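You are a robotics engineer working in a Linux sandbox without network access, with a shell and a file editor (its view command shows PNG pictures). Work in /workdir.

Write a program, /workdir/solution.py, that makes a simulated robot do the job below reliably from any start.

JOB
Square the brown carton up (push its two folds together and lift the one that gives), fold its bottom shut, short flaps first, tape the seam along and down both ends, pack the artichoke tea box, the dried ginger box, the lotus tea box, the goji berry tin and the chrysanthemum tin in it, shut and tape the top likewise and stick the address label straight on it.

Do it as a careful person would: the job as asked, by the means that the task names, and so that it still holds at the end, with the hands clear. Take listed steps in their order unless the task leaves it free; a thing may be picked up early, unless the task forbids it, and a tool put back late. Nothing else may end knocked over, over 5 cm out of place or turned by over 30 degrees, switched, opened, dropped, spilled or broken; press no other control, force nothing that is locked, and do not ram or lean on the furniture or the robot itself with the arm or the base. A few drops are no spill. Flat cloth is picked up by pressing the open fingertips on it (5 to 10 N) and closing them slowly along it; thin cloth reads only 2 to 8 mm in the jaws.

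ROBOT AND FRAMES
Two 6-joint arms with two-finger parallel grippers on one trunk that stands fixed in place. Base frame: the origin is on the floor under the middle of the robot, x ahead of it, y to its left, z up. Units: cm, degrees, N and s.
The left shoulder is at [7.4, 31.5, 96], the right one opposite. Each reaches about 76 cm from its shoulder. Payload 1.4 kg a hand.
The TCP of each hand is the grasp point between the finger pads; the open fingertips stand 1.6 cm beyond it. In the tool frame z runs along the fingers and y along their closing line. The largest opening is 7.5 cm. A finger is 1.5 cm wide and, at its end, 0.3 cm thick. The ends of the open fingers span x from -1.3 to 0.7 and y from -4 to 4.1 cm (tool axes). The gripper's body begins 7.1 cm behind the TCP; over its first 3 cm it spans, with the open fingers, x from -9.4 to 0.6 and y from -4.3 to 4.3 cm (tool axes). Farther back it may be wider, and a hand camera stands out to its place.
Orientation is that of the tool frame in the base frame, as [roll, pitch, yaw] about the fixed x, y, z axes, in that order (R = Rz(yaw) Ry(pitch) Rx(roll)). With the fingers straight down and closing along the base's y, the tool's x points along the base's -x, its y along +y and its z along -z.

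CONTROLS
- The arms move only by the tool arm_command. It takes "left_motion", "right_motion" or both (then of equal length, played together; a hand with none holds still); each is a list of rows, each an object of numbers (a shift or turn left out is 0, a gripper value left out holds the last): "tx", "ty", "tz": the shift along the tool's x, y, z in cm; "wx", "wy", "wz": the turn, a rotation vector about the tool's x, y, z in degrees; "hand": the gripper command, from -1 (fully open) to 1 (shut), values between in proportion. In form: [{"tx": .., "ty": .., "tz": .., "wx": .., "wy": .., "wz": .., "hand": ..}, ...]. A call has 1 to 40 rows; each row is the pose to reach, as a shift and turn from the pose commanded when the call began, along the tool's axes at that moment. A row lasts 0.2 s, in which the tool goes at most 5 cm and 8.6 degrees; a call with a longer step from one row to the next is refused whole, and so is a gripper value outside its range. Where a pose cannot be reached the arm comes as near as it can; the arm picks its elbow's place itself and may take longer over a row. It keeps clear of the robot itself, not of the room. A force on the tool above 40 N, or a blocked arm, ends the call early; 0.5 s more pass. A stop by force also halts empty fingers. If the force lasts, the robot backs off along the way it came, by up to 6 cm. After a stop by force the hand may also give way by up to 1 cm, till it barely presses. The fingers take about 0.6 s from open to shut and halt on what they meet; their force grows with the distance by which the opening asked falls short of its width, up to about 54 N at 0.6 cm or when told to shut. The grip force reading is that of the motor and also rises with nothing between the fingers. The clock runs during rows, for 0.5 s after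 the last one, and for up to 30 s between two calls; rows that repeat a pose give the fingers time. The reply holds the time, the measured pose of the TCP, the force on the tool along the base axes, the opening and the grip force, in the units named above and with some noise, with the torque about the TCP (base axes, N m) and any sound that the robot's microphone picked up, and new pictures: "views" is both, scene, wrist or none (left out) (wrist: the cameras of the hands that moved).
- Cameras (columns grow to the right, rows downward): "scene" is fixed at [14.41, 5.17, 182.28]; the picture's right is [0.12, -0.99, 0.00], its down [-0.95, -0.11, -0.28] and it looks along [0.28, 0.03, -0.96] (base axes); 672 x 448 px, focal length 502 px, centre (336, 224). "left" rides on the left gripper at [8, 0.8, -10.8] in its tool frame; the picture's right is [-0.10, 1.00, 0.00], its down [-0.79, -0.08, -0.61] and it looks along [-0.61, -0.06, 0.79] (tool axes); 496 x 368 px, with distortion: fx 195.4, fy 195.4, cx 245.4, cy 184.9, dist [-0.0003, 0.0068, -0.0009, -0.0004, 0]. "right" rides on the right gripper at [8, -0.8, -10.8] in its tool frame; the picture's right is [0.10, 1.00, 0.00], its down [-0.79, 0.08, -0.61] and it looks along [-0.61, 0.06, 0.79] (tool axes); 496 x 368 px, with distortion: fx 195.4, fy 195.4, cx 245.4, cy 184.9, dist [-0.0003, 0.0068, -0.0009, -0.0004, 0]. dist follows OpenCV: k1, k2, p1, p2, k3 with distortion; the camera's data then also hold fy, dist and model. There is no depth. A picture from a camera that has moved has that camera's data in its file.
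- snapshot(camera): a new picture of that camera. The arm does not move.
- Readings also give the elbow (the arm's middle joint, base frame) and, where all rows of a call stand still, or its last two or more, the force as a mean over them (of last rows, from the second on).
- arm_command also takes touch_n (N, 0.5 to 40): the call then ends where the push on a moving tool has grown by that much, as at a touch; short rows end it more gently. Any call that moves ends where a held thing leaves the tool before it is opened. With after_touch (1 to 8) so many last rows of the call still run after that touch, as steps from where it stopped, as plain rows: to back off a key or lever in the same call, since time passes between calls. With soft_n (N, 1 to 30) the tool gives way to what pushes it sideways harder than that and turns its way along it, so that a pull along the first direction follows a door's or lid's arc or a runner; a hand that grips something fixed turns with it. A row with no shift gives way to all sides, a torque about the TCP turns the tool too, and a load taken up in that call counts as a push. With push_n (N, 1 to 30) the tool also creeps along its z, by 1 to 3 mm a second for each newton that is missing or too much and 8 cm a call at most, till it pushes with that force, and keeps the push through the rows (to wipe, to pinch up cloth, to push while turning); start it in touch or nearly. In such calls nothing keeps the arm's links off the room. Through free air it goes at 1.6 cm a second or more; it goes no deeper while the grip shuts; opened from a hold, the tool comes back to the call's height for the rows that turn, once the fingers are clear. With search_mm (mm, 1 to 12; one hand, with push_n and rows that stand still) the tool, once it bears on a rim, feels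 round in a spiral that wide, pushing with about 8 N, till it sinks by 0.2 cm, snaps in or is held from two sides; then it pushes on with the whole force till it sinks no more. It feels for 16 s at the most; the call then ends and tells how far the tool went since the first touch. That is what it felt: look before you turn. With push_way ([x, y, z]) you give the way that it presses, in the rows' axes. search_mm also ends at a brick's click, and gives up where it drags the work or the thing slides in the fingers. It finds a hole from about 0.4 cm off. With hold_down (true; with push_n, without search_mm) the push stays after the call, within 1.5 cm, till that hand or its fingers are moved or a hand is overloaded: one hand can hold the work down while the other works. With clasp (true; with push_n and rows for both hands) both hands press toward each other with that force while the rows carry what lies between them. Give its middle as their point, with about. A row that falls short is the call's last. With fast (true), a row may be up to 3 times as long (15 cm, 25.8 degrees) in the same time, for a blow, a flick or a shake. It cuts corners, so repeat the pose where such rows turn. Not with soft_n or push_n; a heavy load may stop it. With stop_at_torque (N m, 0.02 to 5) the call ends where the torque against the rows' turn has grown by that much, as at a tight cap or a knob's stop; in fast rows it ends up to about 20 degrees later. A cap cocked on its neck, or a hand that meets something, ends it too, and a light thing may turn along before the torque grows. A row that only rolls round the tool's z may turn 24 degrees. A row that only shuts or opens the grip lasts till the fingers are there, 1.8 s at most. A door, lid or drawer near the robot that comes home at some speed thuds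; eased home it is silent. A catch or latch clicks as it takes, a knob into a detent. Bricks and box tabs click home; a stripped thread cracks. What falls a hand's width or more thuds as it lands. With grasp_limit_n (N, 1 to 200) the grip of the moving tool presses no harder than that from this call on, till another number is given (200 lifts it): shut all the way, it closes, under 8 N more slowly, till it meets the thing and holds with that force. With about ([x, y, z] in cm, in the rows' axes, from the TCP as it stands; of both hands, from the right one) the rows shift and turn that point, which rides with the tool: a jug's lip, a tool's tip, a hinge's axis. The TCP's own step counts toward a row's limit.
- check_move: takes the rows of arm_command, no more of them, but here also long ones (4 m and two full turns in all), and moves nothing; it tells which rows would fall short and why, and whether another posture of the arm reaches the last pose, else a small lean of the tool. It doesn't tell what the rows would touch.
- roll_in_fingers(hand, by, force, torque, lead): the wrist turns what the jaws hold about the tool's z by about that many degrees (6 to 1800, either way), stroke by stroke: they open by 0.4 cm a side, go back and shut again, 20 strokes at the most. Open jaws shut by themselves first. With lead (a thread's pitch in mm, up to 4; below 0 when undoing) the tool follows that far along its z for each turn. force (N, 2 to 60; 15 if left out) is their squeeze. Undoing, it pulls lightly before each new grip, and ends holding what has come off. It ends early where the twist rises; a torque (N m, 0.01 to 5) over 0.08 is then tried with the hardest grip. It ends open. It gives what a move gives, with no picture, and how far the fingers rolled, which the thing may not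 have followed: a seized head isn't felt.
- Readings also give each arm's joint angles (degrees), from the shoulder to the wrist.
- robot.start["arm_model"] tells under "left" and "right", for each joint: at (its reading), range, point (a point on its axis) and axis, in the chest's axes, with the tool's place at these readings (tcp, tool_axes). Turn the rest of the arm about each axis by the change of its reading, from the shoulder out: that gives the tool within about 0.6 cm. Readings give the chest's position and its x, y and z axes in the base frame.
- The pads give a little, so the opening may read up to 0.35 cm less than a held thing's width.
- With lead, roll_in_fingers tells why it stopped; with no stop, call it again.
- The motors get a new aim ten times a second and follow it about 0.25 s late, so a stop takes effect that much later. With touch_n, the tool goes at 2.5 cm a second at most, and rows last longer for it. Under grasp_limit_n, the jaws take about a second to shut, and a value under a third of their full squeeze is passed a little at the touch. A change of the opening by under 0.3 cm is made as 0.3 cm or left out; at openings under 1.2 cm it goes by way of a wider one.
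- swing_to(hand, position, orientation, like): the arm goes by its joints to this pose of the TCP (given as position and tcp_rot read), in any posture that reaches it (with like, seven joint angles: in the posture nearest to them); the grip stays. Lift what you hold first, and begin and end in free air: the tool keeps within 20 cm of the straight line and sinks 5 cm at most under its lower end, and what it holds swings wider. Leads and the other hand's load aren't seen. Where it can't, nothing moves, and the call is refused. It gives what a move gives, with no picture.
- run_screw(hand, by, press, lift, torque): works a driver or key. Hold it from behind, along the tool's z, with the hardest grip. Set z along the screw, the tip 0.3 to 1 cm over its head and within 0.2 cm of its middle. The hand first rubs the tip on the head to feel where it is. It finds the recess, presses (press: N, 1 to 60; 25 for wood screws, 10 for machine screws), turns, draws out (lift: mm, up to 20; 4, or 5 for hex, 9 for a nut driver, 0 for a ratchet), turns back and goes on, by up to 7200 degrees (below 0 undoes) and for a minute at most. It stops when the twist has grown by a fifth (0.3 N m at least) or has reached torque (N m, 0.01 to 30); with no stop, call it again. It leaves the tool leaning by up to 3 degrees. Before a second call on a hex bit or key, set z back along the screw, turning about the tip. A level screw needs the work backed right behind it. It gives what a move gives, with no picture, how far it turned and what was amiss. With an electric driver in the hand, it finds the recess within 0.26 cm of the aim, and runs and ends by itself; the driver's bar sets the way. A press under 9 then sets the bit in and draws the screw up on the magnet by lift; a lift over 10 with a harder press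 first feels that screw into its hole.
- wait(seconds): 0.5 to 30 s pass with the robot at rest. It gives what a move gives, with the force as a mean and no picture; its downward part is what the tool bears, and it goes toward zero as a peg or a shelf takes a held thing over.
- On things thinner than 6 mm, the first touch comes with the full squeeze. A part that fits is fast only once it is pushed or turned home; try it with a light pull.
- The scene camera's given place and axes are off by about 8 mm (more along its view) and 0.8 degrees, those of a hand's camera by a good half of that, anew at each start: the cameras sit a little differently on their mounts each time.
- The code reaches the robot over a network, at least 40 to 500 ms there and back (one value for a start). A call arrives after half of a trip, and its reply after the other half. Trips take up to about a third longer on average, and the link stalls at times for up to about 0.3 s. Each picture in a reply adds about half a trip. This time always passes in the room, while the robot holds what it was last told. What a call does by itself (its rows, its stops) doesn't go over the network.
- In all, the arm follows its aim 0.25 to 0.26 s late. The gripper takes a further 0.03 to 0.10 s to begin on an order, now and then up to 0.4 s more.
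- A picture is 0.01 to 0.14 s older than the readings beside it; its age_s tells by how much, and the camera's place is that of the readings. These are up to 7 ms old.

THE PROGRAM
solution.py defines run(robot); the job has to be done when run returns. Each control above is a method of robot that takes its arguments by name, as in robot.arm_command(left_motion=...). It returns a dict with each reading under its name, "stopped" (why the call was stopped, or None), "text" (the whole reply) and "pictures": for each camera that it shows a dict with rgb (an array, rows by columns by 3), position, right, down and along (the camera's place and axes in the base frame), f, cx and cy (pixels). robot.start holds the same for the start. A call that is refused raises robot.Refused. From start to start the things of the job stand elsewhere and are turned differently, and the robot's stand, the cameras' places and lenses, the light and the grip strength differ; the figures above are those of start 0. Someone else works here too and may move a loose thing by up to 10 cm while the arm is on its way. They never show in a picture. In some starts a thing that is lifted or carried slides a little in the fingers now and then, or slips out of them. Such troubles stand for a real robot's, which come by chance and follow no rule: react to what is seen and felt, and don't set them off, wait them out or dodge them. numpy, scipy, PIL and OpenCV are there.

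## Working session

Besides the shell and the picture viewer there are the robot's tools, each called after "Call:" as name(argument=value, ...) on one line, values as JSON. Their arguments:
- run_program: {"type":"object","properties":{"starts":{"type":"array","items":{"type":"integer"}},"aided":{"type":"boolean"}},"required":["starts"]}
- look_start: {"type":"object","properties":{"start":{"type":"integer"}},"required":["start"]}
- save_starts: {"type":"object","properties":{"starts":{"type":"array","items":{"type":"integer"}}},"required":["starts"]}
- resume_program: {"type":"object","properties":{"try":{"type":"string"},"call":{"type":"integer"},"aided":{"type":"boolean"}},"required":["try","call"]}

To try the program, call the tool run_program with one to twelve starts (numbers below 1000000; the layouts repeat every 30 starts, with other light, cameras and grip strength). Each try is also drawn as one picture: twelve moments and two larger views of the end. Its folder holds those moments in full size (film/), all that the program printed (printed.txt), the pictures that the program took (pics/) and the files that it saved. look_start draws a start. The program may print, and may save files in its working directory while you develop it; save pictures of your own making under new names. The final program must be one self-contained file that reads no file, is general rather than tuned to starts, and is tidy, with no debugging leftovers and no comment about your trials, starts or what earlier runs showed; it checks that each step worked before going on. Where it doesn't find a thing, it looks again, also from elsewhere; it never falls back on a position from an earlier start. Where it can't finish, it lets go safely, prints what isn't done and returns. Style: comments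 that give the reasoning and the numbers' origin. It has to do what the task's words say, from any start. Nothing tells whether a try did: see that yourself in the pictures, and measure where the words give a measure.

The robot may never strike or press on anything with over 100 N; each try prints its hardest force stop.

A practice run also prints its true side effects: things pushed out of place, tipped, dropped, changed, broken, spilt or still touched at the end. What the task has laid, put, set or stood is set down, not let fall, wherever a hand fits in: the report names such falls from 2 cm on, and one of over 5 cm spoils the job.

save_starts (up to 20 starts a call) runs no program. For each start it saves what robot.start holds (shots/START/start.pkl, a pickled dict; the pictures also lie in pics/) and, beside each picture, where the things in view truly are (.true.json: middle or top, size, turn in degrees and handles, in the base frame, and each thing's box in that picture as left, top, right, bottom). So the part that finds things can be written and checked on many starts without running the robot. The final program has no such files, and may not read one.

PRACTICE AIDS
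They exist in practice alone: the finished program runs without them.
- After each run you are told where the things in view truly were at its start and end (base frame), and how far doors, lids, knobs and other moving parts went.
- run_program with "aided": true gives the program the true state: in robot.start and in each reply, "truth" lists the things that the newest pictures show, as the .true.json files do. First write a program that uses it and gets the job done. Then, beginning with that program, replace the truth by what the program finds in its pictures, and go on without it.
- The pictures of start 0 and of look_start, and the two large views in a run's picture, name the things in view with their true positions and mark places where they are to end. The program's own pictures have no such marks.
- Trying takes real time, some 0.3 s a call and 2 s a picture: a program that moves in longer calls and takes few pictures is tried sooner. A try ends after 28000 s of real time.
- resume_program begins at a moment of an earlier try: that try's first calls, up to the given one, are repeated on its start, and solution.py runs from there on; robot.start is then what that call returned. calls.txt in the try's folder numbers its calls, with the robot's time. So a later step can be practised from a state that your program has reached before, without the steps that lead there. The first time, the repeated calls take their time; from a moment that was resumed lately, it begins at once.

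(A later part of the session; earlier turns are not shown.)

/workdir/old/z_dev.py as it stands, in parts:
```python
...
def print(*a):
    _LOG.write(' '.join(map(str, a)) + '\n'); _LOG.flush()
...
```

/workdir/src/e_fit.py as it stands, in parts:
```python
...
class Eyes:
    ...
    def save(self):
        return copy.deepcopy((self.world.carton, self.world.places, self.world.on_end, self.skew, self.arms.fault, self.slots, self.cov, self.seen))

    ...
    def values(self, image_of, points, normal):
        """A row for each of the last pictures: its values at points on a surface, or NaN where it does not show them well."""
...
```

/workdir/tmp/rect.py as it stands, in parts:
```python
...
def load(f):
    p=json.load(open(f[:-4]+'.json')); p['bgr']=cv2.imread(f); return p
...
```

```bash
cd /workdir; cat src/e_fit.py
```

```text
# ---------------------------------------------------------------- finding things, and the arms' own errors

CAMERAS = ('scene', *SIDES)
GOODS_COLOURS = dict(zip(GOODS, ('green', 'orange', 'pink', 'red', 'yellow')))
SHAPES = {
    'table': [Part(prism(TABLE_OUTLINE, -2.9, 0), Pose(), 'wood'), Part(cuboid(16, 18, 6), Pose([51, -14, 3]), None)],  # with the ornament on it
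    'instruction board': [Part(cuboid(*BOARD), BOARD_LEAN, 'white')],
    'tape gun': [Part(cylinder(3.8, -0.05, 0.05), Pose([-10.55, 5.85, 2.45]), 'red'), Part(cylinder(5.33, -2.4, 2.4), Pose([-10.55, 5.85, 0]), 'orange'),
                 Part(cuboid(12.9, 2, 2.85), Pose([-23, 3.1, 0]), 'red'), Part(cylinder(1.15, -0.05, 0.05), Pose(2.6 * Z), 'dark'),
                 Part(cuboid(6.8, 4.4, 4.8), Pose([-2.1, 0.9, 0]), None)],
    'label feeder': [Part(cuboid(*FEEDER), Pose(), 'dark')],
    'address label': [Part(cuboid(*LABEL), Pose(), 'white')],
    **{name: [Part(cuboid(*BOX) if size is BOX else cylinder(TIN[0] / 2, -2, 2), Pose(), GOODS_COLOURS[name])] for name, size in GOODS.items()}}
# A box on its end is taken like a lying one, so its axes stay level and as high as they were.
ON_END = {name: [Part(cuboid(*BOX[::-1]), Pose((BOX[0] - BOX[2]) / 2 * Z), GOODS_COLOURS[name])] for name, size in GOODS.items() if size is BOX}
# The pointed end of a finger, from its inner face, and the rest of the hand, which hides what lies behind it.
FINGER = [(1.55, 0.6, -0.55, 0.26), (-0.7, 0.6, -2.25, 0.67), (-3.2, 0.6, -4, 1.64)]  # sections: z, x of the front and the rear, thickness
FINGERS = [(sign, Solid(np.array([corner for z, front, rear, thick in piece for corner in ((front, 0, z), (rear, 0, z), (front, sign * thick, z))])))
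           for sign in (1, -1) for piece in zip(FINGER, FINGER[1:])]
PALM, FINGER_ROOT = Part(cuboid(10.2, 11.5, 10.8), Pose([-4.3, 0, -11.7]), None), cuboid(10, 3, 3.4)


TINS = [name for name, size in GOODS.items() if size is TIN]
# Each thing's height over the table, and the turns to try in a search.
LOOSE = {'tape gun': (GUN_HALF, np.arange(-180, 180, 8)), 'address label': (LABEL_TOP - TABLE, np.arange(-84, 85, 12)),
         **{name: (BOARD_TOP - TABLE + 2, np.zeros(1) if name in TINS else np.arange(-90, 90, 15)) for name in GOODS}}
SLIDE = vec(0.3, 0.1, 0.3, 0.5, 0.9, 0.5)  # how a thing may sit in the fingers: their pads fix three of its six freedoms


def moved(pose, by):
    """A pose shifted (cm) and turned about its own origin (degrees)."""
    return Pose(pose.p + by[:3], turn(by[3:6]) @ pose.R)


def on_table(shift, yaw, lift=0):
    """A doubt of a thing that stands on something."""
    return vec(shift, shift, lift, 0, 0, yaw)


def carton_doubt(shift, yaw, shear=0.5, flaps=0):
    return np.r_[on_table(shift, yaw), shear, np.broadcast_to(flaps, 4)]


class Eyes:
    """Fits the outlines of known shapes to the pictures. One Kalman filter estimates all at once: the things'
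    places, how each camera sits on its mount, and what the joints' readings are off by. A hand's camera
    sees its own fingers, so it ties the true fingertips to the things."""

    def __init__(self, robot, arms, world):
        self.robot, self.arms, self.world = robot, arms, world
        self.casts = {}
        self.mount = {s: arms.read[s].inv() @ View(s, robot.start['pictures'][s]).read for s in SIDES}
        self.skew = {name: np.zeros(6) for name in CAMERAS}
        self.slots, self.cov = {}, np.zeros((0, 0))
        self.views, self.seen, self.postures, self.left_out = [], {}, {}, set()
        self.doubt('scene', (0.8, 0.8, 1.6, 0.8, 0.8, 0.8))
        for side in SIDES:
            self.doubt(side, (0.4, 0.4, 0.9, 0.5, 0.5, 0.5))
            self.doubt(side + ' arm', (1.5, 1.5, 1.8, 2.2, 2, 1.8))
        # The fingers start wide open, which tells how far away the camera sits.
        self.fit([View(s, robot.start['pictures'][s]) for s in SIDES], (14, 6, 4))

    # ------------------------------------------------------------ what is estimated

    def doubt(self, name, sigma, anew=False):
        """Add to the uncertainty of something, or start it anew."""
        if name not in self.slots:
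            self.slots[name] = len(self.cov) + np.arange(len(sigma))
            self.cov = np.pad(self.cov, (0, len(sigma)))
        slot = self.slots[name]
        if anew:
            self.settle(slot)
        self.cov[slot, slot] += np.square(sigma)

    def settle(self, slot):
        self.cov[slot], self.cov[:, slot] = 0, 0

    def nudge(self, name, by):
        if name in CAMERAS:
            self.skew[name] = self.skew[name] + by
        elif name.endswith(' arm'):
            self.arms.fault[name[:-4]] = self.arms.fault[name[:-4]] + by
        elif name == 'carton':  # as any thing, and then its shear and its upper flaps
            carton = self.world.carton
            carton.place = moved(carton.place, by)
            floor, carton.shear = carton.floor, carton.shear + by[6]
            carton.place = floor @ Pose(-WIDE / 2 * cos(carton.shear) * Y)
            for wall, angle in zip(OUT, by[7:]):
                carton.flaps['upper', wall] += angle * (carton.flaps['upper', wall] != 90)  # a shut one stays shut
        elif name in self.world.holder:
            self.world.places[name] = moved(Pose(), by) @ self.world.places[name]
        elif name in self.world.places:
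            self.world.places[name] = moved(self.world.places[name], by)

    def parts(self, name):
        world = self.world
        if name == 'carton':
            plates = world.carton.as_seen() if world.carton else {}
            return [Part(cuboid(*2 * plate.half), plate.pose, 'card', name) for key, plate in plates.items() if key not in self.left_out]
        if name in SIDES:
            place, half = self.arms.pose(name), self.arms.width(name) / 2
            shapes = [Part(solid, Pose(sign * half * Y), 'finger') for sign, solid in FINGERS] + [PALM]
            shapes += [Part(FINGER_ROOT, Pose([-4.3, sign * (half + 1.5), -4.8]), None) for sign in (1, -1)]
        else:
            place, shapes = self.place(name), (ON_END if name in self.world.on_end else SHAPES)[name]
        return [Part(part.solid, place @ part.pose, part.material, name) for part in shapes]

    def camera(self, view):
        nominal = view.read if view.name == 'scene' else self.arms.pose(view.name) @ self.mount[view.name]
        return nominal @ moved(Pose(), self.skew[view.name])

    def everything(self, view):
        """Only a hand's own camera is near enough to make out its fingers."""
        return [part for name in ['carton', *self.world.places] + [view.name] * (view.name in SIDES) for part in self.parts(name)]

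    # ------------------------------------------------------------ fitting

    def take(self, *cameras):
        arms, self.views = self.arms, []
        for name in cameras:
            reply = self.robot.snapshot(camera=name)
            trace(self.arms, 'snapshot', reply); dump(pic=name, n=DEV['n'], tag='', expect=expected(self.world))  #D
            view = View(name, reply['pictures'][name])
            if name in SIDES:  # the arm may have crept since its last reading
                arms.read[name] = view.read @ self.mount[name].inv()
            if name not in self.casts:
                self.casts[name] = view.colour_cast()
            view.cast = self.casts[name]
            self.hide_arms(view)
            self.views.append(view)
        return self.views

    def hide_arms(self, view, *also):
        arms, camera = self.arms, self.camera(view)
        balls = np.vstack([arms.chain[s].body(arms.chain[s].solve([arms.pose(s)]), hand_balls(arms.width(s)))[0] for s in SIDES if s != view.name])
        view.hide(camera, balls, [part for name in (*SIDES, *also) for part in self.parts(name)])

    def rates(self, view):
        """How fast each part moves past the camera with each number of the filter, as a twist about the base's origin."""
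        def frames(name):
            owners = {name, name[:-4], *(held for held, side in self.world.holder.items() if name == side + ' arm')}
            return [self.camera(view)] + [part.pose for owner in present if owner in owners for part in self.parts(owner)], owners

        parts = self.everything(view)
        present, rates = list(dict.fromkeys(part.owner for part in parts)), np.zeros((len(parts), 6, len(self.cov)))
        for name, slot in self.slots.items():
            before, owners = frames(name)
            for k in np.flatnonzero(self.cov[slot, slot]):
                step = 0.01 * np.eye(len(slot))[k]
                self.nudge(name, step)
                after, _ = frames(name)
                self.nudge(name, -step)
                spins = np.array([b.R @ a.R.T for a, b in zip(before, after)])[:, [2, 0, 1], [1, 2, 0]]
                twists = np.c_[[b.p - a.p for a, b in zip(before, after)] - np.cross(spins, [a.p for a in before]), spins] / 0.01
                rates[[part.owner in owners for part in parts], :, slot[k]] = twists[1:]
                rates[:, :, slot[k]] -= twists[0]
        return rates

    def measure(self, view, rates, reach):
        """For each point of the outlines: how it moves with the filter's numbers, the edges near it, and how much it counts."""
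        self.hide_arms(view)
        parts = self.everything(view)
        outline = Outline(view, self.camera(view), parts)
        lever = np.c_[outline.outward, np.cross(outline.points, outline.outward)] * outline.scale[:, None]
        noise = np.hypot(0.7, 0.1 * outline.scale)  # pixels: the picture's, and a millimetre of the shapes'
        worth = 1 / (2 + np.bincount(outline.part)[outline.part] / 12)  # the points of one part err alike
        owners = np.array([part.owner for part in parts])[outline.part]
        return (np.einsum('ni,nij->nj', lever, rates[outline.part]), *outline.match(view, reach), noise, worth, owners, outline.inner)

    def fit(self, views, reaches=(26, 9, 4)):
        """Each point takes the edge that suits best, first loosely and then ever more strictly."""
        rates, total = [self.rates(view) for view in views], np.zeros(len(self.cov))
        for reach in reaches:
            slopes, offsets, strengths, noise, worth, owners, inner = map(
                np.concatenate, zip(*[self.measure(view, rate, reach) for view, rate in zip(views, rates)]))
            spread = np.minimum(((slopes @ self.cov) * slopes).sum(1), (reach / 2.2) ** 2)
            step = np.zeros(len(total))
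            for loose in (1, 1, 0.6, 0.35, 0.2, 0.1, 0.05, 0, 0):
                variance = noise ** 2 + loose * spread
                chances = strengths * np.exp(-(offsets - (slopes @ step)[:, None]) ** 2 / (3 * variance[:, None]))
                shares = chances / (0.12 + chances.sum(1, keepdims=True)) * (worth / variance)[:, None]
                gain = np.linalg.solve(np.eye(len(total)) + self.cov @ (slopes.T * shares.sum(1) @ slopes), self.cov)
                step = gain @ (slopes.T @ ((shares * offsets).sum(1) + shares.sum(1) * (slopes @ total))) - total
            total += step
            for name, slot in self.slots.items():
                self.nudge(name, step[slot])
        self.cov = (gain + gain.T) / 2
        found, counts = np.minimum(chances.max(1) / 0.35, 1), np.where(inner, 0.3, 1)
        self.seen = {name: (found @ (counts * (owners == name)), counts[owners == name].sum()) for name in set(owners)}

    def fit_all(self, views, reach=26):
        """The scene camera goes first: it errs least, and brings the hands' cameras within reach of the right edges."""
        self.fit([view for view in views if view.name == 'scene'] or views, (reach, 5))
        self.fit(views, (max(reach, 14), 8, 4))

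    def quality(self, name):
        """The share of a thing's outline that the last fit found, marked down where little of it is in view."""
        found, points = self.seen.get(name, (0, 0))
        return found / (points + 4)

    def evidence(self):
        """An outline in the right place is found to about 0.72 of its length, and one in a wrong place to about 0.38."""
        return sum(found - 0.55 * points for found, points in self.seen.values())

    def search(self, views, name, shifts, changes):
        """Move a thing to where its material lies within its outline and not beyond. Tries each change at each shift."""
        anchor, best = self.parts(name)[0].pose.p, (-np.inf, None)
        for change in changes:
            self.nudge(name, change)
            parts = self.parts(name)
            ways = shifts + (anchor - parts[0].pose.p) * (name != 'carton' and name not in self.world.holder)
            scores = np.zeros(len(ways))
            for view in views:
                camera = self.camera(view)
                outline = Outline(view, camera, parts, everywhere=True)
                outer = np.flatnonzero(~outline.inner)
                stride = len(outer) // 50 + 1
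                outer = outer[::stride]
                for material in set(outline.material[outer]):
                    pick = outer[outline.material[outer] == material]
                    within, beyond = (view.project(camera, ways[:, None] + outline.points[pick] + gap * outline.outward[pick]) for gap in (-0.8, 0.8))
                    clear = view.inside(within) & view.inside(beyond) & view.free(within) & view.free(beyond)
                    scores += stride * ((sample(view.map(material), within) ** 2 - sample(view.map(material), beyond) ** 2 - 0.2) * clear).sum(1)
            self.nudge(name, -change)
            if scores.max() > best[0]:
                best = scores.max(), change + np.pad(ways[scores.argmax()], (0, len(change) - 3))
        self.nudge(name, best[1])

    def search_carton(self, views, span_x, span_y):
        self.search(views, 'carton', grid(span_x, span_y), turns(range(-48, 49, 6), 11))
        self.search(views, 'carton', grid(1.5, 1.5, 0.5), turns((-4, -2, 0, 2, 4), 11))

    def sweep(self, views, name, angles, within=200):
        """Search the table for a thing, wherever its material shows and no other thing accounts for that."""
        part = self.parts(name)[0]
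        others = [other for other in self.everything(views[0]) if other.owner not in (name, 'label feeder', 'carton') and other.material != 'wood']
        points = self.world.places['table'] @ (grid(32, 54) + [30, -52, part.pose.p[2] - TABLE])
        shows = np.zeros(len(points), bool)
        for view in views:
            self.hide_arms(view, *['tape gun'] * (name in GOODS))  # its tape and its handle have the colours of two goods
            camera = self.camera(view)
            pixels = view.project(camera, points)
            like = sample(view.map(part.material), pixels.reshape(65, -1, 2))
            shows |= ((cv2.dilate(like, np.ones((3, 3))).ravel() > 0.7) & view.inside(pixels) & view.free(pixels)
                      & np.isinf(entries(others, camera.p, points).min(1)))
        for block in self.world.room(without=(name, 'label feeder')):
            shows &= block.gap(np.c_[points, np.full(len(points), 2)][:, None]) > (0 if part.material == 'orange' else -4)
        shifts = points[shows] - part.pose.p
        self.search(views, name, np.vstack([0 * X, shifts[np.linalg.norm(shifts, axis=1) < within]]), turns(angles))
        self.search(views, name, grid(1.5, 1.5, 0.5), turns((-6, -3, 0, 3, 6)))

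    def save(self):
        return copy.deepcopy((self.world.carton, self.world.places, self.world.on_end, self.skew, self.arms.fault, self.slots, self.cov, self.seen))

    def restore(self, state):
        self.world.carton, self.world.places, self.world.on_end, self.skew, self.arms.fault, self.slots, self.cov, self.seen = copy.deepcopy(state)

    # ------------------------------------------------------------ looking

    def survey(self):
        """Find everything: the big things from above, which sets the hands' cameras right, and then the small
        ones in all pictures, since the arms hide some from above. Gives the names of those not found."""
        world, views = self.world, self.take(*CAMERAS)
        world.carton, world.places = None, {'table': spot(28, 50, 0)}
        self.doubt('table', on_table(2, 1.5), anew=True)
        self.search(views[:1], 'table', grid(16, 16), turns((0,)))
        middle = world.places['table'] @ Pose([25, -52, 0])
        world.places['instruction board'] = middle @ Pose(13 * X)
        self.doubt('instruction board', on_table(1.5, 4), anew=True)
        self.search(views[:1], 'instruction board', grid(12, 12), turns(range(-16, 17, 4)))
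        world.carton = Carton(middle @ Pose(-9 * X))
        self.doubt('carton', carton_doubt(1.5, 5), anew=True)
        self.search_carton(views[:1], 16, 32)
        self.fit(views[:1])
        self.fit(views[1:])
        for name, (height, _) in LOOSE.items():
            world.places[name] = middle + height * Z
            self.find(views, name)
        self.fit(views, (12, 6, 4))
        # All else is built on the table and the carton, so more is asked of them.
        return [name for name in ('table', 'carton') if self.quality(name) < 0.58] + [name for name in LOOSE if not self.sure(name)]

    def find(self, views, name, within=200):
        place = self.world.places[name]
        self.doubt(name, on_table(1.2, 8 * (name not in TINS)), anew=True)
        self.sweep(views, name, LOOSE[name][1] - (wrap(yaw_of(self.world.places[name]), 180) if name == 'address label' else 0), within)
        if name in GOODS and within < 200 and place.gap(self.world.places[name])[0] > 3:  # it may be off the cutting board now
            self.doubt(name, on_table(0, 0, 0.4))
        if name == 'address label' and abs(self.world.places[name].p[2] - LABEL_TOP) < 1:
            self.world.places['label feeder'] = self.world.places[name] @ FEEDER_PLACE
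            self.doubt('label feeder', on_table(1.2, 5), anew=True)

    def sure(self, name):
        """Well matched, and by edges that fix its turn (the gun's round roll alone does not)."""
        yaw = self.slots[name][5]
        return self.quality(name) > (0.5 if name == 'carton' else 0.42) and self.cov[yaw, yaw] < (5 if name in GOODS else 2) ** 2

    def place(self, name):
        place, holder = self.world.places[name], self.world.holder.get(name)
        return self.arms.pose(holder) @ place if holder else place

    def look(self, name, views, enough, searches, guesses=()):
        """Fit everything from where it is believed to be, first to the nearest edges and then to farther ones too, and
        again after each guess. Unless the thing then matches well enough, also after each search. Keep the best."""
        for side in SIDES:  # the joints' errors change with the posture, by up to 0.6 degrees
            posture = np.array(self.arms.reply[side + '_joint angles'])
            self.doubt(side + ' arm', np.full(6, min(0.6, 0.1 + norm(posture - self.postures.get(side, posture)) / 150)))
            self.postures[side] = posture
        before, results = self.save(), []
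        for change, reach in [(None, 6), (None, 26)] + [(change, 14) for change in (*guesses, *searches)]:
            if change in searches and self.quality(name) > enough:
                break
            self.restore(before)
            if change:
                change(views)
            self.fit_all(views, reach)
            handicap = 0.035 * self.seen.get(name, (0, 0))[1] * bool(change)  # things mostly stay where they are
            results.append((self.evidence() - handicap, len(results), self.save()))
            self.restore(max(results)[2])
        DEV['second'] = '%d/%d' % (max(results)[1], len(results))  #D

    def accept(self, name, before):
        """A fit that failed would mislead the next one."""
        if not self.sure(name):
            DEV['second'] += ' NO q%.2f %s ' % (self.quality(name), off_truth(self.world.carton) if name == 'carton' else '')  #D
            self.restore(before)
            self.seen = {}
        return self.sure(name)

    def look_at(self, name, *cameras, within=15):
        """Someone may have moved it by 10 cm, and a box that has fallen may lie or stand."""
        def search(tipped, views):
            self.world.on_end ^= tipped
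            self.find(views, name, within)

        self.doubt(name, on_table(0.7, 5 * (name not in TINS)))
        before = self.save()
        ways = [set()] + [{name}] * (name in self.world.fallen and name in ON_END)
        self.look(name, self.take(*cameras), 0.86, [functools.partial(search, tipped) for tipped in ways])
        return self.accept(name, before)

    def look_at_held(self, name, was):
        """In the last pictures. Too little of it shows for a free fit, so that is only for a thing that has clearly slid."""
        views = [view for view in self.views if view.name in ('scene', self.world.holder[name])]
        slides = np.array([(x, 0, z, 0, angle, 0) for x in range(-3, 4) for z in (-1, 0, 1) for angle in range(-24, 25, 8)], float)
        self.world.places[name] = was
        for sigma in (SLIDE, 2.5 * SLIDE):
            self.doubt(name, sigma, anew=True)
            before = self.save()
            self.look(name, views, 0.5, [lambda views: self.search(views, name, np.zeros((1, 3)), slides)])
            if was.gap(self.world.places[name])[1] < 2:
                break
        return self.accept(name, before)

    def look_at_carton(self, others=(), scan=(), within=11):
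        """others: the other states that it may be in. scan: the flaps that may stand at any angle."""
        def suppose(state, views, search=False):
            self.world.carton = state.copy()
            self.doubt('carton', carton_doubt(1, 4, 0.5 if state.shut else 3, 4), anew=True)
            if search:
                self.search_carton(views, within, within)

        carton, guesses, before, views = self.world.carton.copy(), [], self.save(), self.take(*CAMERAS)
        if scan:
            sprung = carton.copy()
            sprung.set_flaps(SPRUNG, *[wall for wall in ('near', 'far') if wall in scan and carton.flaps['upper', wall] > 72])
            guesses = [functools.partial(self.scan_flaps, scan)] + [functools.partial(suppose, sprung)] * (sprung.flaps != carton.flaps)
        suppose(carton, views)
        self.look('carton', views, 0.62, [functools.partial(suppose, state, search=True) for state in (carton, *others)], guesses)
        best = self.world.carton.copy()
        if self.quality('carton') < 0.62 or best.place.gap(carton.place)[0] > 3:  # it has parallel edges some 2 cm apart, and the fit may have caught the wrong ones
            suppose(best, views)
            self.look('carton', views, 0.68, [functools.partial(suppose, best.copy(place=best.place @ Pose(2.2 * out))) for out in OUT.values()])
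        self.settle(self.slots['carton'][7:])  # the hands will move the flaps
        return self.accept('carton', before)

    def scan_flaps(self, walls, views):
        """Fit the carton without these flaps, and then try each at every angle."""
        def score(wall, angle):
            flaps['upper', wall], total = angle, 0
            for view in views:
                outline = Outline(view, self.camera(view), self.parts('carton'))
                offsets, strengths = outline.match(view, 6)
                total += (np.minimum((strengths * np.exp(-(offsets / 3.5) ** 2)).max(1) / 0.35, 1) - 0.5) @ np.where(outline.inner, 0.3, 1)
            return total

        self.world.carton.set_flaps(0, *walls)
        self.left_out = {('upper', wall) for wall in walls}
        self.fit_all(views, 14)
        flaps = self.world.carton.flaps
        for wall in walls:
            self.left_out.discard(('upper', wall))
            flaps['upper', wall] = max(range(-14, 91, 8), key=functools.partial(score, wall))
        self.settle(self.slots['carton'][7:])
        self.doubt('carton', carton_doubt(0.3, 1, 0, 4))

    def values(self, image_of, points, normal):
        """A row for each of the last pictures: its values at points on a surface, or NaN where it does not show them well."""
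        rows = []
        for view in self.views:
            camera = self.camera(view)
            pixels, rays = view.project(camera, points), camera.p - points
            shown = (view.inside(pixels) & view.free(pixels) & (rays @ normal > 0.25 * np.linalg.norm(rays, axis=1))
                     & (entries(self.everything(view), camera.p, points + 0.3 * normal).min(1) > 1))
            rows.append(np.where(shown, sample(image_of(view), pixels[None])[0], np.nan))
        return np.array(rows)

    def shows(self, material, points, normal):
        return np.fmax.reduce(self.values(lambda view: view.map(material), points, normal))

    def tint(self, points, aside, normal):
        """How much redder points are than the card on either side of them."""
        here, *beside = (self.values(lambda view: view.chroma[..., 0], points + k * aside, normal) for k in (0, 1, -1))
        return np.fmax.reduce(here - (np.fmin(*beside) + np.fmax(*beside)) / 2)


def grid(span_x, span_y, step=1.0):
    return np.array([(x, y, 0) for x in np.arange(-span_x, span_x + 0.01, step) for y in np.arange(-span_y, span_y + 0.01, step)])


def turns(angles, size=6):
    return np.outer(angles, np.eye(size)[5])
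```

```bash
cd /workdir; cat src/e_see.py; grep -c "^missing" runs/06[0-3]_*/log.txt runs/05[5-9]_*/log.txt | grep -v ":1$" 
```

```text
# ---------------------------------------------------------------- pictures

# Colours are points (log red/green, log green/blue) after white balance. Glare and print draw a colour toward grey
# and shade deepens it, so each is a sector of that plane: its direction, half its width, and its least strength.
WOOD = vec(0.30, 0.37)
COLOURS = dict(green=(131, 26, 0.15), pink=(-15, 12, 0.2), red=(16, 11, 0.45), yellow=(82, 6, 0.85), orange=(63, 6.5, 0.85))


def soft(v):
    """A smooth step from 0 to 1 about v = 0."""
    return 0.5 + 0.5 * np.tanh(v)


class View:
    """One picture with, for each material, how much each pixel looks like it."""

    def __init__(self, name, picture, cast=(0, 0)):
        self.read = Pose(picture['position'], nearest_rotation(np.column_stack([picture[k] for k in ('right', 'down', 'along')])))
        self.f, self.centre = picture['f'], vec(picture['cx'], picture['cy'])
        self.dist = picture.get('dist', np.zeros(5))
        self.rgb = cv2.GaussianBlur(picture['rgb'].astype(np.float32), (0, 0), 0.7) + 6
        log = np.log(cv2.GaussianBlur(self.rgb, (0, 0), 0.8))
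        self.light = log.mean(2) - np.percentile(log.mean(2), 97)
        self.chroma = log[..., :2] - log[..., 1:]
        self.name, self.cast, self.maps = name, cast, {}
        self.hidden = np.zeros((math.ceil(log.shape[0] / 6), math.ceil(log.shape[1] / 6)), bool)  # by the arms, in cells of 6 pixels

    def project(self, camera, points):
        """Pixels of points; those behind the camera or far outside the picture go to (-99, -99)."""
        local = camera.inv() @ points
        ahead = local[..., 2:] > 0.55 * np.linalg.norm(local[..., :2], axis=-1, keepdims=True) + 0.5
        flat = local[..., :2] / np.where(ahead, local[..., 2:], 1e3)
        r2 = (flat ** 2).sum(-1, keepdims=True)
        k1, k2, p1, p2, k3 = self.dist
        flat = flat * (1 + r2 * (k1 + r2 * (k2 + r2 * k3)) + 2 * flat @ [[p2], [p1]]) + r2 * vec(p2, p1)
        return np.where(ahead, flat * self.f + self.centre, -99)

    def inside(self, pixels, margin=3):
        return ((pixels > margin) & (pixels < vec(*self.light.shape[::-1]) - 1 - margin)).all(-1)

    def hide(self, camera, balls, parts):
        rows, columns = np.indices(self.hidden.shape) * 6 + 2.5
        flat = (np.c_[columns.ravel(), rows.ravel()] - self.centre) / self.f
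        points = camera @ np.c_[flat * (1 - self.dist[1] * (flat ** 2).sum(1, keepdims=True) ** 2), np.ones(len(flat))]
        hidden = behind_balls(balls, camera.p, points) | np.isfinite(entries(parts, camera.p, points).min(1))
        self.hidden = cv2.dilate(hidden.reshape(self.hidden.shape).astype(np.uint8), np.ones((3, 3))) > 0

    def free(self, pixels):
        cells = np.clip(pixels // 6, 0, np.array(self.hidden.shape[::-1]) - 1).astype(int)
        return ~self.hidden[cells[..., 1], cells[..., 0]]

    def colour_cast(self):
        """From the table, which is most of the brown in front of the robot, and the least yellow of it."""
        pixels = self.project(self.read, np.array([[(x, y, TABLE) for x in range(32, 80)] for y in range(-40, 40)]))
        chroma = sample(self.chroma, pixels)[self.inside(pixels) & (sample(self.light, pixels) > -2)]
        chroma = chroma[np.linalg.norm(chroma - WOOD, axis=1) < 0.2]
        yellowness = chroma[:, 1] - chroma[:, 0]
        return np.median(chroma[yellowness <= np.percentile(yellowness, 70)], 0) - WOOD

    def map(self, material):
        if material not in self.maps:
            chroma, lit = self.chroma - self.cast, soft((self.light + 2.5) / 0.25)
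            if material in ('card', 'wood'):
                yellower = cv2.GaussianBlur(chroma[..., 1] - chroma[..., 0], (0, 0), 1) - (WOOD[1] - WOOD[0])
                like = soft((0.13 - abs(yellower - 0.04)) / 0.03) * soft((chroma.sum(2) - 0.38) / 0.06) * lit
                if material == 'card':  # it is yellower than the table by 0.07, but less so in the light that the table throws back
                    like = np.maximum(like * (0.45 + 0.55 * soft((yellower - 0.03) / 0.025)), self.map('orange'))  # or it is taped
            elif material == 'white':
                like = soft((0.19 - np.linalg.norm(chroma, axis=2)) / 0.05) * soft((self.light + 0.55) / 0.2)
            elif material in ('dark', 'finger'):
                like = np.maximum(soft((0.42 - np.linalg.norm(chroma, axis=2)) / 0.12) * soft((-0.9 - self.light) / 0.3), 1 - lit)
            else:
                hue, half, least = COLOURS[material]
                strength, off = np.linalg.norm(chroma, axis=2), abs(wrap(np.degrees(np.arctan2(chroma[..., 1], chroma[..., 0])) - hue))
                like = soft((0.05 + strength * np.radians(half - off)) / 0.04) * soft((strength - least + 0.5 * np.minimum(self.light + 1.3, 0)) / 0.08)
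            self.maps[material] = like.astype(np.float32)
        return self.maps[material]


def sample(image, pixels):
    """The picture's values at a table of pixels."""
    if not pixels.size:
        return np.zeros(pixels.shape[:2] + image.shape[2:])
    return cv2.remap(image, pixels.astype(np.float32), None, cv2.INTER_LINEAR, borderMode=cv2.BORDER_REPLICATE)


class Solid:
    """A convex body in its own axes: the planes of its faces, and its edges with the faces that meet in them."""

    def __init__(self, corners):
        hull = ConvexHull(corners)
        self.planes = np.unique(hull.equations.round(4) + 0.0, axis=0)
        pairs = [(i, k, j) for i, around in enumerate(hull.neighbors) for k, j in enumerate(around)
                 if i < j and hull.equations[i, :3] @ hull.equations[j, :3] < 0.9999]
        self.ends = hull.points[[np.delete(hull.simplices[i], k) for i, k, _ in pairs]]
        self.faces = hull.equations[[[i, j] for i, _, j in pairs]]


@functools.lru_cache(None)
def cuboid(*size):
    return Solid(np.array(list(itertools.product(*[(-s / 2, s / 2) for s in size]))))


def prism(outline, low, high):
    return Solid(np.array([(x, y, z) for x, y in outline for z in (low, high)]))


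def cylinder(radius, low, high):
    return prism([(1.006 * radius * cos(a), 1.006 * radius * sin(a)) for a in range(0, 360, 15)], low, high)


# A solid at a pose. One without a material only hides what lies behind it.
Part = collections.namedtuple('Part', 'solid pose material owner', defaults=[None])


def entries(parts, eye, points):
    """Where the rays from the eye through the points enter each part, as a share of the way (inf: never)."""
    normals = np.vstack([part.solid.planes[:, :3] @ part.pose.R.T for part in parts])
    heights = np.concatenate([part.solid.planes @ np.r_[part.pose.inv() @ eye, 1] for part in parts])
    first = np.cumsum([0] + [len(part.solid.planes) for part in parts[:-1]])
    rates = (points - eye) @ normals.T + 1e-12
    shares = -heights / rates
    enter = np.maximum.reduceat(np.where(rates < 0, shares, -np.inf), first, 1)
    leave = np.minimum.reduceat(np.where(rates > 0, shares, np.inf), first, 1)
    return np.where((enter < leave) & (enter > 0), enter, np.inf)


def behind_balls(balls, eye, points):
    rays, centres = points - eye, balls[:, :3] - eye
    along = rays / np.linalg.norm(rays, axis=1, keepdims=True) @ centres.T
    return (((centres ** 2).sum(1) - along ** 2 < balls[:, 3] ** 2) & (along > 0)).any(1)


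class Outline:
    """Points on the parts' visible contours in one view, about every 6 pixels."""

    def __init__(self, view, camera, parts, everywhere=False):
        eye, rows = camera.p, []
        for k, part in enumerate(parts):
            facing = part.solid.faces @ np.r_[part.pose.inv() @ eye, 1] > 0
            contour = (facing[:, 0] != facing[:, 1]) & bool(part.material)
            ends = part.pose @ part.solid.ends[contour]
            rows.append(np.c_[ends.reshape(-1, 6), part.solid.faces[contour, :, :3].sum(1) @ part.pose.R.T, np.full(len(ends), k)])
        rows = np.vstack(rows)
        counts = np.ceil(np.linalg.norm(rows[:, 3:6] - rows[:, :3], axis=1) / 0.35).astype(int)
        shares = np.concatenate([(np.arange(n) + 0.5) / n for n in counts])[:, None]
        rows = np.repeat(rows, counts, 0)
        points = rows[:, :3] + shares * (rows[:, 3:6] - rows[:, :3])
        pixels = view.project(camera, points)
        steps = np.linalg.norm(view.project(camera, points + (rows[:, 3:6] - rows[:, :3]) / np.repeat(counts, counts)[:, None]) - pixels, axis=1)
        keep = view.inside(pixels) & (np.diff(np.cumsum(np.minimum(steps, 6)) // 6, prepend=0) > 0)
        rows, points, pixels = rows[keep], points[keep], pixels[keep]
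        outward = np.cross(rows[:, 3:6] - rows[:, :3], points - eye)
        outward *= (np.sign((outward * rows[:, 6:9]).sum(1)) / np.linalg.norm(outward, axis=1))[:, None]
        normals = (outward @ camera.R)[:, :2]
        scale = view.f / (camera.inv() @ points)[:, 2] / np.linalg.norm(normals, axis=1)  # pixels per cm
        own = rows[:, 9].astype(int)
        behind = entries(parts, eye, points + outward * (2.5 / scale)[:, None])
        keep = (behind.min(1) > 1 - 0.6 / np.linalg.norm(points - eye, axis=1)) & (entries(parts, eye, points + 0.02 * outward).min(1) > 0.995)
        materials = np.array([str(part.material) for part in parts])
        inner = np.isfinite(behind.min(1)) & (materials[behind.argmin(1)] == materials[own])  # the same material lies behind
        keep &= np.where(materials[own] == 'finger', ~inner, view.free(pixels) | everywhere)
        self.part, self.points, self.pixels, self.outward, self.scale = own[keep], points[keep], pixels[keep], outward[keep], scale[keep]
        self.normals = (normals / np.linalg.norm(normals, axis=1, keepdims=True))[keep]
        self.material, self.inner = materials[self.part], inner[keep]

    def match(self, view, reach):
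        """The four best edges in the picture across each point: their offsets in pixels, and strengths from 0 to 1."""
        steps = np.arange(-reach - 4, reach + 5)
        lines = self.pixels[:, None] + steps[:, None] * self.normals[:, None]
        aside = 1.5 * self.normals[:, None, ::-1] * [1, -1]
        colour = sum(sample(view.rgb, lines + k * aside) for k in (-1, 0, 1))
        change = (colour[:, 5:-3] - colour[:, 3:-5]) / (colour[:, 5:-3] + colour[:, 3:-5] + 60)
        contrast = np.sqrt(change.mean(2) ** 2 + 12 * change.var(2))
        slope = np.linalg.norm(colour[:, 5:-3] - colour[:, 3:-5], axis=2) * np.sqrt(contrast / (abs(change.mean(2)) + 0.3 * contrast + 1e-6))
        like = np.zeros(lines.shape[:2])
        for material in set(self.material):
            like[self.material == material] = sample(view.map(material), lines[self.material == material])
        within, beyond = (like[:, :-8] + like[:, 1:-7] + like[:, 2:-6]) / 3, (like[:, 6:-2] + like[:, 7:-1] + like[:, 8:]) / 3
        strength = contrast ** 2 / (contrast ** 2 + 0.04 ** 2) * np.where(self.inner[:, None], 0.6 * np.maximum(within, beyond), within * (1 - 0.8 * beyond))
        before, here, after = slope[:, :-2], slope[:, 1:-1], slope[:, 2:]
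        free = view.inside(lines[:, 5:-5], 1) & (view.free(lines[:, 5:-5]) | (self.material == 'finger')[:, None])
        strength = strength[:, 1:-1] * ((here >= before) & (here > after) & free)
        offsets = steps[5:-5] + 0.5 * (before - after) / np.minimum(before + after - 2 * here, -1e-6)
        best = np.argsort(-strength, 1)[:, :4]
        return np.clip(np.take_along_axis(offsets, best, 1), -reach, reach), np.take_along_axis(strength, best, 1)
runs/063_start498/log.txt:13
runs/056_start123/log.txt:0
runs/057_start123/log.txt:0
runs/058_start123/log.txt:0
```

View /workdir/runs/063_start498/pics/003_scene.png

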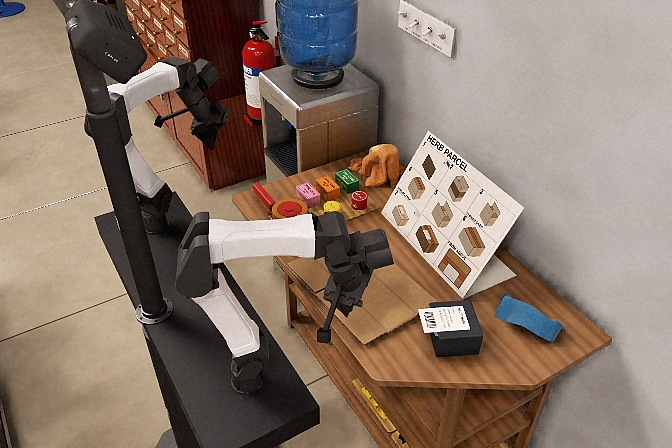

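```bash
cd /workdir; python3 - <<'P'
import json,glob,os,collections,numpy as np
rows={}
for f in sorted(glob.glob('runs/*/pics/000_scene.json'))+sorted(glob.glob('shots/*/pics/000_scene.json')):
    d=json.load(open(f))
    s=f.split('/')[1]
    st=int(s.split('start')[-1]) if 'start' in s else int(s)
    rows[st]=(np.round(d['position'],0),np.round(d['along'],2),round(d['f']),s)
print(len(rows))
for st,(p,a,f,s) in sorted(rows.items()):
    if a[2]>-0.85 or abs(p[1])>30: print(st,st%30,p,a,f,s)
P=np.array([r[0] for r in rows.values()]); print(np.percentile(P,[0,5,50,95,100],axis=0))
print(json.load(open('runs/063_start498/pics/000_scene.json')))
P
```

```text
124
4 4 [ -0.  41. 209.] [ 0.26 -0.24 -0.93] 606 4
5 5 [ -4.  43. 209.] [ 0.33 -0.22 -0.92] 615 5
6 6 [ 10.  35. 178.] [ 0.32 -0.21 -0.92] 615 6
8 8 [-10.  71. 195.] [ 0.36 -0.43 -0.83] 615 8
12 12 [ 23.  37. 177.] [ 0.24 -0.32 -0.92] 523 12
14 14 [ 10.  35. 213.] [ 0.28 -0.19 -0.94] 615 14
25 25 [ 16.  37. 179.] [ 0.3  -0.32 -0.9 ] 578 25
26 26 [  6.  42. 210.] [ 0.28 -0.22 -0.94] 588 26
27 27 [ 21.  40. 178.] [ 0.26 -0.35 -0.9 ] 552 27
59 29 [ 14.  56. 167.] [ 0.26 -0.41 -0.87] 405 59
78 18 [ 26.  31. 182.] [ 0.24 -0.24 -0.94] 540 063_start78
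93 3 [ 13.  60. 167.] [ 0.29 -0.55 -0.78] 615 039_start93
100 10 [ 23.  41. 176.] [ 0.25 -0.31 -0.92] 517 039_start100
105 15 [ 14.  60. 163.] [ 0.23 -0.49 -0.84] 454 039_start105
110 20 [  4.   0. 150.] [ 0.66  0.02 -0.75] 292 039_start110
133 13 [  6.  37. 179.] [ 0.28 -0.21 -0.94] 462 055_start133
141 21 [  2.  33. 176.] [ 0.41 -0.25 -0.88] 615 055_start141
143 23 [ -13. -110.  209.] [ 0.32  0.63 -0.71] 615 055_start143
149 29 [ 16.  37. 177.] [ 0.32 -0.3  -0.9 ] 555 149
159 9 [  11. -124.  122.] [ 0.25  0.93 -0.28] 615 059_start159
173 23 [  -3. -111.  206.] [ 0.28  0.66 -0.7 ] 615 059_start173
196 16 [ 26. -56. 150.] [ 0.25  0.7  -0.67] 513 060_start196
239 29 [ 31. -63. 147.] [ 0.2   0.7  -0.68] 473 239
269 29 [ 15. -60. 195.] [ 0.25  0.49 -0.84] 615 269
424 4 [  9.  33. 180.] [ 0.27 -0.29 -0.92] 553 061_start424
426 6 [-10.  34. 208.] [ 0.36 -0.15 -0.92] 615 061_start426
443 23 [ 14.  60. 164.] [ 0.27 -0.58 -0.77] 615 061_start443
451 1 [ 20.  31. 180.] [ 0.21 -0.2  -0.96] 491 062_start451
458 8 [ 13. -77. 182.] [ 0.27  0.64 -0.72] 615 062_start458
460 10 [ 20.  36. 177.] [ 0.29 -0.24 -0.93] 520 062_start460
462 12 [ -7.  82. 129.] [ 0.5  -0.75 -0.43] 615 062_start462
464 14 [ 19.  40. 179.] [ 0.25 -0.31 -0.92] 529 062_start464
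480 0 [  7.  35. 209.] [ 0.31 -0.19 -0.93] 615 063_start480
493 13 [ 12.  33. 181.] [ 0.27 -0.28 -0.92] 615 063_start493
498 18 [ -20. -108.  199.] [ 0.38  0.66 -0.65] 615 063_start498
499 19 [ 22.  65. 162.] [ 0.21 -0.61 -0.76] 615 063_start499
508 28 [ 16.  34. 177.] [ 0.33 -0.27 -0.91] 552 063_start508
[[ -20.   -124.    122.  ]
 [  -3.85  -59.4   163.15]
 [  14.     12.5   181.  ]
 [  25.85   54.05  212.  ]
 [  31.     82.    217.  ]]
{'position': [-20.24, -108.43, 198.73], 'right': [0.8639, -0.5037, 0.0], 'down': [-0.3274, -0.5616, -0.7598], 'along': [0.3827, 0.6564, -0.6501], 'f': 615.4, 'cx': 336.0, 'cy': 224.0, 'age_s': 0.08}
```

```bash
cd /workdir; ls runs/063_start498/pics | grep png | head -45 | tr '\n' ' '; python3 - <<'P'
from PIL import Image
d='runs/063_start498/pics/'
rows=[('003_scene','004_left','005_right'),('008_scene','009_left','010_right'),('013_scene','014_left','015_right')]
W=Image.new('RGB',(672+496*2,448*3))
for i,r in enumerate(rows):
    x=0
    for n in r:
        im=Image.open(d+n+'.png'); W.paste(im,(x,448*i)); x+=im.width
W.save('tmp/v.png')
P
ls tmp/*.py | tr '\n' ' '; cat src/z_dev.py
```

```text
000_left.png 000_right.png 000_scene.png 003_scene.png 004_left.png 005_right.png 008_scene.png 009_left.png 010_right.png 013_scene.png 014_left.png 015_right.png 016_scene.png 019_scene.png 020_left.png 021_right.png 024_scene.png 025_left.png 026_right.png 029_scene.png 030_left.png 031_right.png 032_scene.png 035_scene.png 036_left.png 037_right.png 040_scene.png 041_left.png 042_right.png 045_scene.png 046_left.png 047_right.png 048_scene.png 051_scene.png 052_left.png 053_right.png 056_scene.png 057_left.png 058_right.png 061_scene.png 062_left.png 063_right.png 064_scene.png 067_scene.png 068_left.png tmp/audit.py tmp/b1.py tmp/b2.py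 tmp/b3.py tmp/b4.py tmp/b5.py tmp/bc.py tmp/bench.py tmp/bg.py tmp/blend.py tmp/blk.py tmp/br.py tmp/br2.py tmp/br3.py tmp/bs.py tmp/c2.py tmp/cal.py tmp/calls.py tmp/camerr.py tmp/col.py tmp/crop.py tmp/d1.py tmp/e1.py tmp/e2.py tmp/e3.py tmp/e4.py tmp/e5.py tmp/e6.py tmp/ed.py tmp/ed1.py tmp/ed2.py tmp/ed3.py tmp/fake.py tmp/final.py tmp/fitload.py tmp/fl.py tmp/g.py tmp/g2.py tmp/gap.py tmp/grab.py tmp/gt.py tmp/gw.py tmp/gy.py tmp/gz.py tmp/k1.py tmp/k2.py tmp/k3.py tmp/k4.py tmp/k5.py tmp/kin.py tmp/l1.py tmp/ld.py tmp/mo.py tmp/mont.py tmp/mv.py tmp/ol.py tmp/ov.py tmp/pics.py tmp/pnp.py tmp/pv.py tmp/q.py tmp/q1.py tmp/q2.py tmp/q3.py tmp/q4.py tmp/q5.py tmp/r.py tmp/r2.py tmp/reach.py tmp/rec.py tmp/rect.py tmp/res.py tmp/rp.py tmp/s.py tmp/s1.py tmp/s10.py tmp/s11.py tmp/s12.py tmp/s2.py tmp/s3.py tmp/s4.py tmp/s5.py tmp/s6.py tmp/s7.py tmp/s8.py tmp/s9.py tmp/sh.py tmp/smoke.py tmp/sol.py tmp/stats.py tmp/sub.py tmp/sv.py tmp/sync.py tmp/t.py tmp/t1.py tmp/t10.py tmp/t11.py tmp/t2.py tmp/t3.py tmp/t4.py tmp/t5.py tmp/t6.py tmp/t7.py tmp/t8.py tmp/t9.py tmp/tails.py tmp/v.py tmp/v1.py tmp/v10.py tmp/v2.py tmp/v3.py tmp/v4.py tmp/v5.py tmp/v6.py tmp/v7.py tmp/v8.py tmp/v9.py tmp/var.py tmp/vis.py tmp/w1.py tmp/w2.py tmp/w3.py tmp/w4.py tmp/w5.py tmp/w6.py tmp/x.py tmp/x1.py tmp/x2.py 

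def pack_state(job):
    a, w, e = job.arms, job.world, job.eyes
    def plain(v):
        if isinstance(v, Pose): return ('Pose', v.p, v.R, v.push)
        if isinstance(v, Carton): return ('Carton', {k: plain(x) for k, x in vars(v).items()})
        if isinstance(v, dict): return {k: plain(x) for k, x in v.items()}
        if isinstance(v, list): return [plain(x) for x in v]
        return v
    d = dict(T=DEV['T'], model={k: DEV['start'][k] for k in ('arm_model', 'chest position')},
             arms={k: getattr(a, k) for k in ('aim', 'goal', 'fault', 'adrift', 'load', 'held', 'read', 'reply')}, world=vars(w),
             eyes={k: getattr(e, k) for k in ('casts', 'mount', 'skew', 'slots', 'cov', 'postures')},
             job={k: v for k, v in vars(job).items() if k not in ('arms', 'world', 'eyes')})
    d['arms']['reply'] = {k: v for k, v in a.reply.items() if k not in ('pictures', 'truth')}
    return dict(n=DEV['n'], blob=base64.b64encode(zlib.compress(pickle.dumps(plain(d)))).decode())
def open_state(s):
    def rich(v):
        if isinstance(v, tuple) and v and isinstance(v[0], str) and v[0] == 'Pose': p = Pose(v[1], v[2]); p.push = v[3]; return p
        if isinstance(v, tuple) and v and isinstance(v[0], str) and v[0] == 'Carton': c = Carton(None); vars(c).update(rich(v[1])); return c
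        if isinstance(v, dict): return {k: rich(x) for k, x in v.items()}
        if isinstance(v, list): return [rich(x) for x in v]
        return v
    return dict(rich(pickle.loads(zlib.decompress(base64.b64decode(s['blob'])))), n=s['n'])
class Resumed:
    def __init__(s, robot, d): s._r = robot; s.start = dict(d['arms']['reply'], **d['model'])
    def __getattr__(s, k): return getattr(s._r, k)
def resumed_job(robot, d):
    robot = Resumed(robot, d); init = Eyes.__init__
    Eyes.__init__ = lambda s, robot, arms, world: vars(s).update(robot=robot, arms=arms, world=world, views=[], seen={}, left_out=set())
    job = Job(robot); Eyes.__init__ = init
    for k in ('arms', 'world', 'eyes'): vars(getattr(job, k)).update(d[k])
    vars(job).update(d['job']); DEV.update(n=d['n'], T=d['T'], start=robot.start)
    return job
def run(robot):
    R = min(RESUME, key=lambda r: abs(r['clock'] - robot.start['clock']) + norm(vec(*r['right']) - robot.start['right_position'])) if robot.start['clock'] > 1 else None
    if R: job = resumed_job(robot, open_state(R['state'])); note('resumed', R['run'], 'clock %.1f, was %.1f' % (robot.start['clock'], R['clock']))
    else: DEV['start'] = robot.start; job = Job(robot)
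    if fake(robot): robot.job = job
    t0 = time.process_time()
    try:
        for k, (name, step) in enumerate(job.steps()):
            if R and k < R['step']: continue
            if k >= globals().get('STOP', 99): break
            job.arms.wait(0.5); r = job.arms.reply
            dump(step=k, name=name, clock=r['clock'], right=r['right_position'], state=pack_state(job))
            note('== %d %s: call %d, clock %.0f, cpu %.1f' % (k, name, DEV['n'], r['clock'], time.process_time() - t0)); job.attempt(step)
        job.arms.wait(0.5); r = job.arms.reply
        dump(step=k if k >= globals().get('STOP', 99) else k + 1, name='end', clock=r['clock'], right=r['right_position'], state=pack_state(job))
        note('== end: call %d, clock %.0f, cpu %.1f' % (DEV['n'], job.arms.reply['clock'], time.process_time() - t0), 'rest %.1f' % DEV.get('rest', 0))
    except Trouble as e:
        note('GAVE UP', e, 'clock %.0f' % job.arms.reply['clock'])
        if fake(robot): raise
        job.give_up()
    except Exception:
        import traceback; note(traceback.format_exc()[-1500:])
        if fake(robot): raise
```

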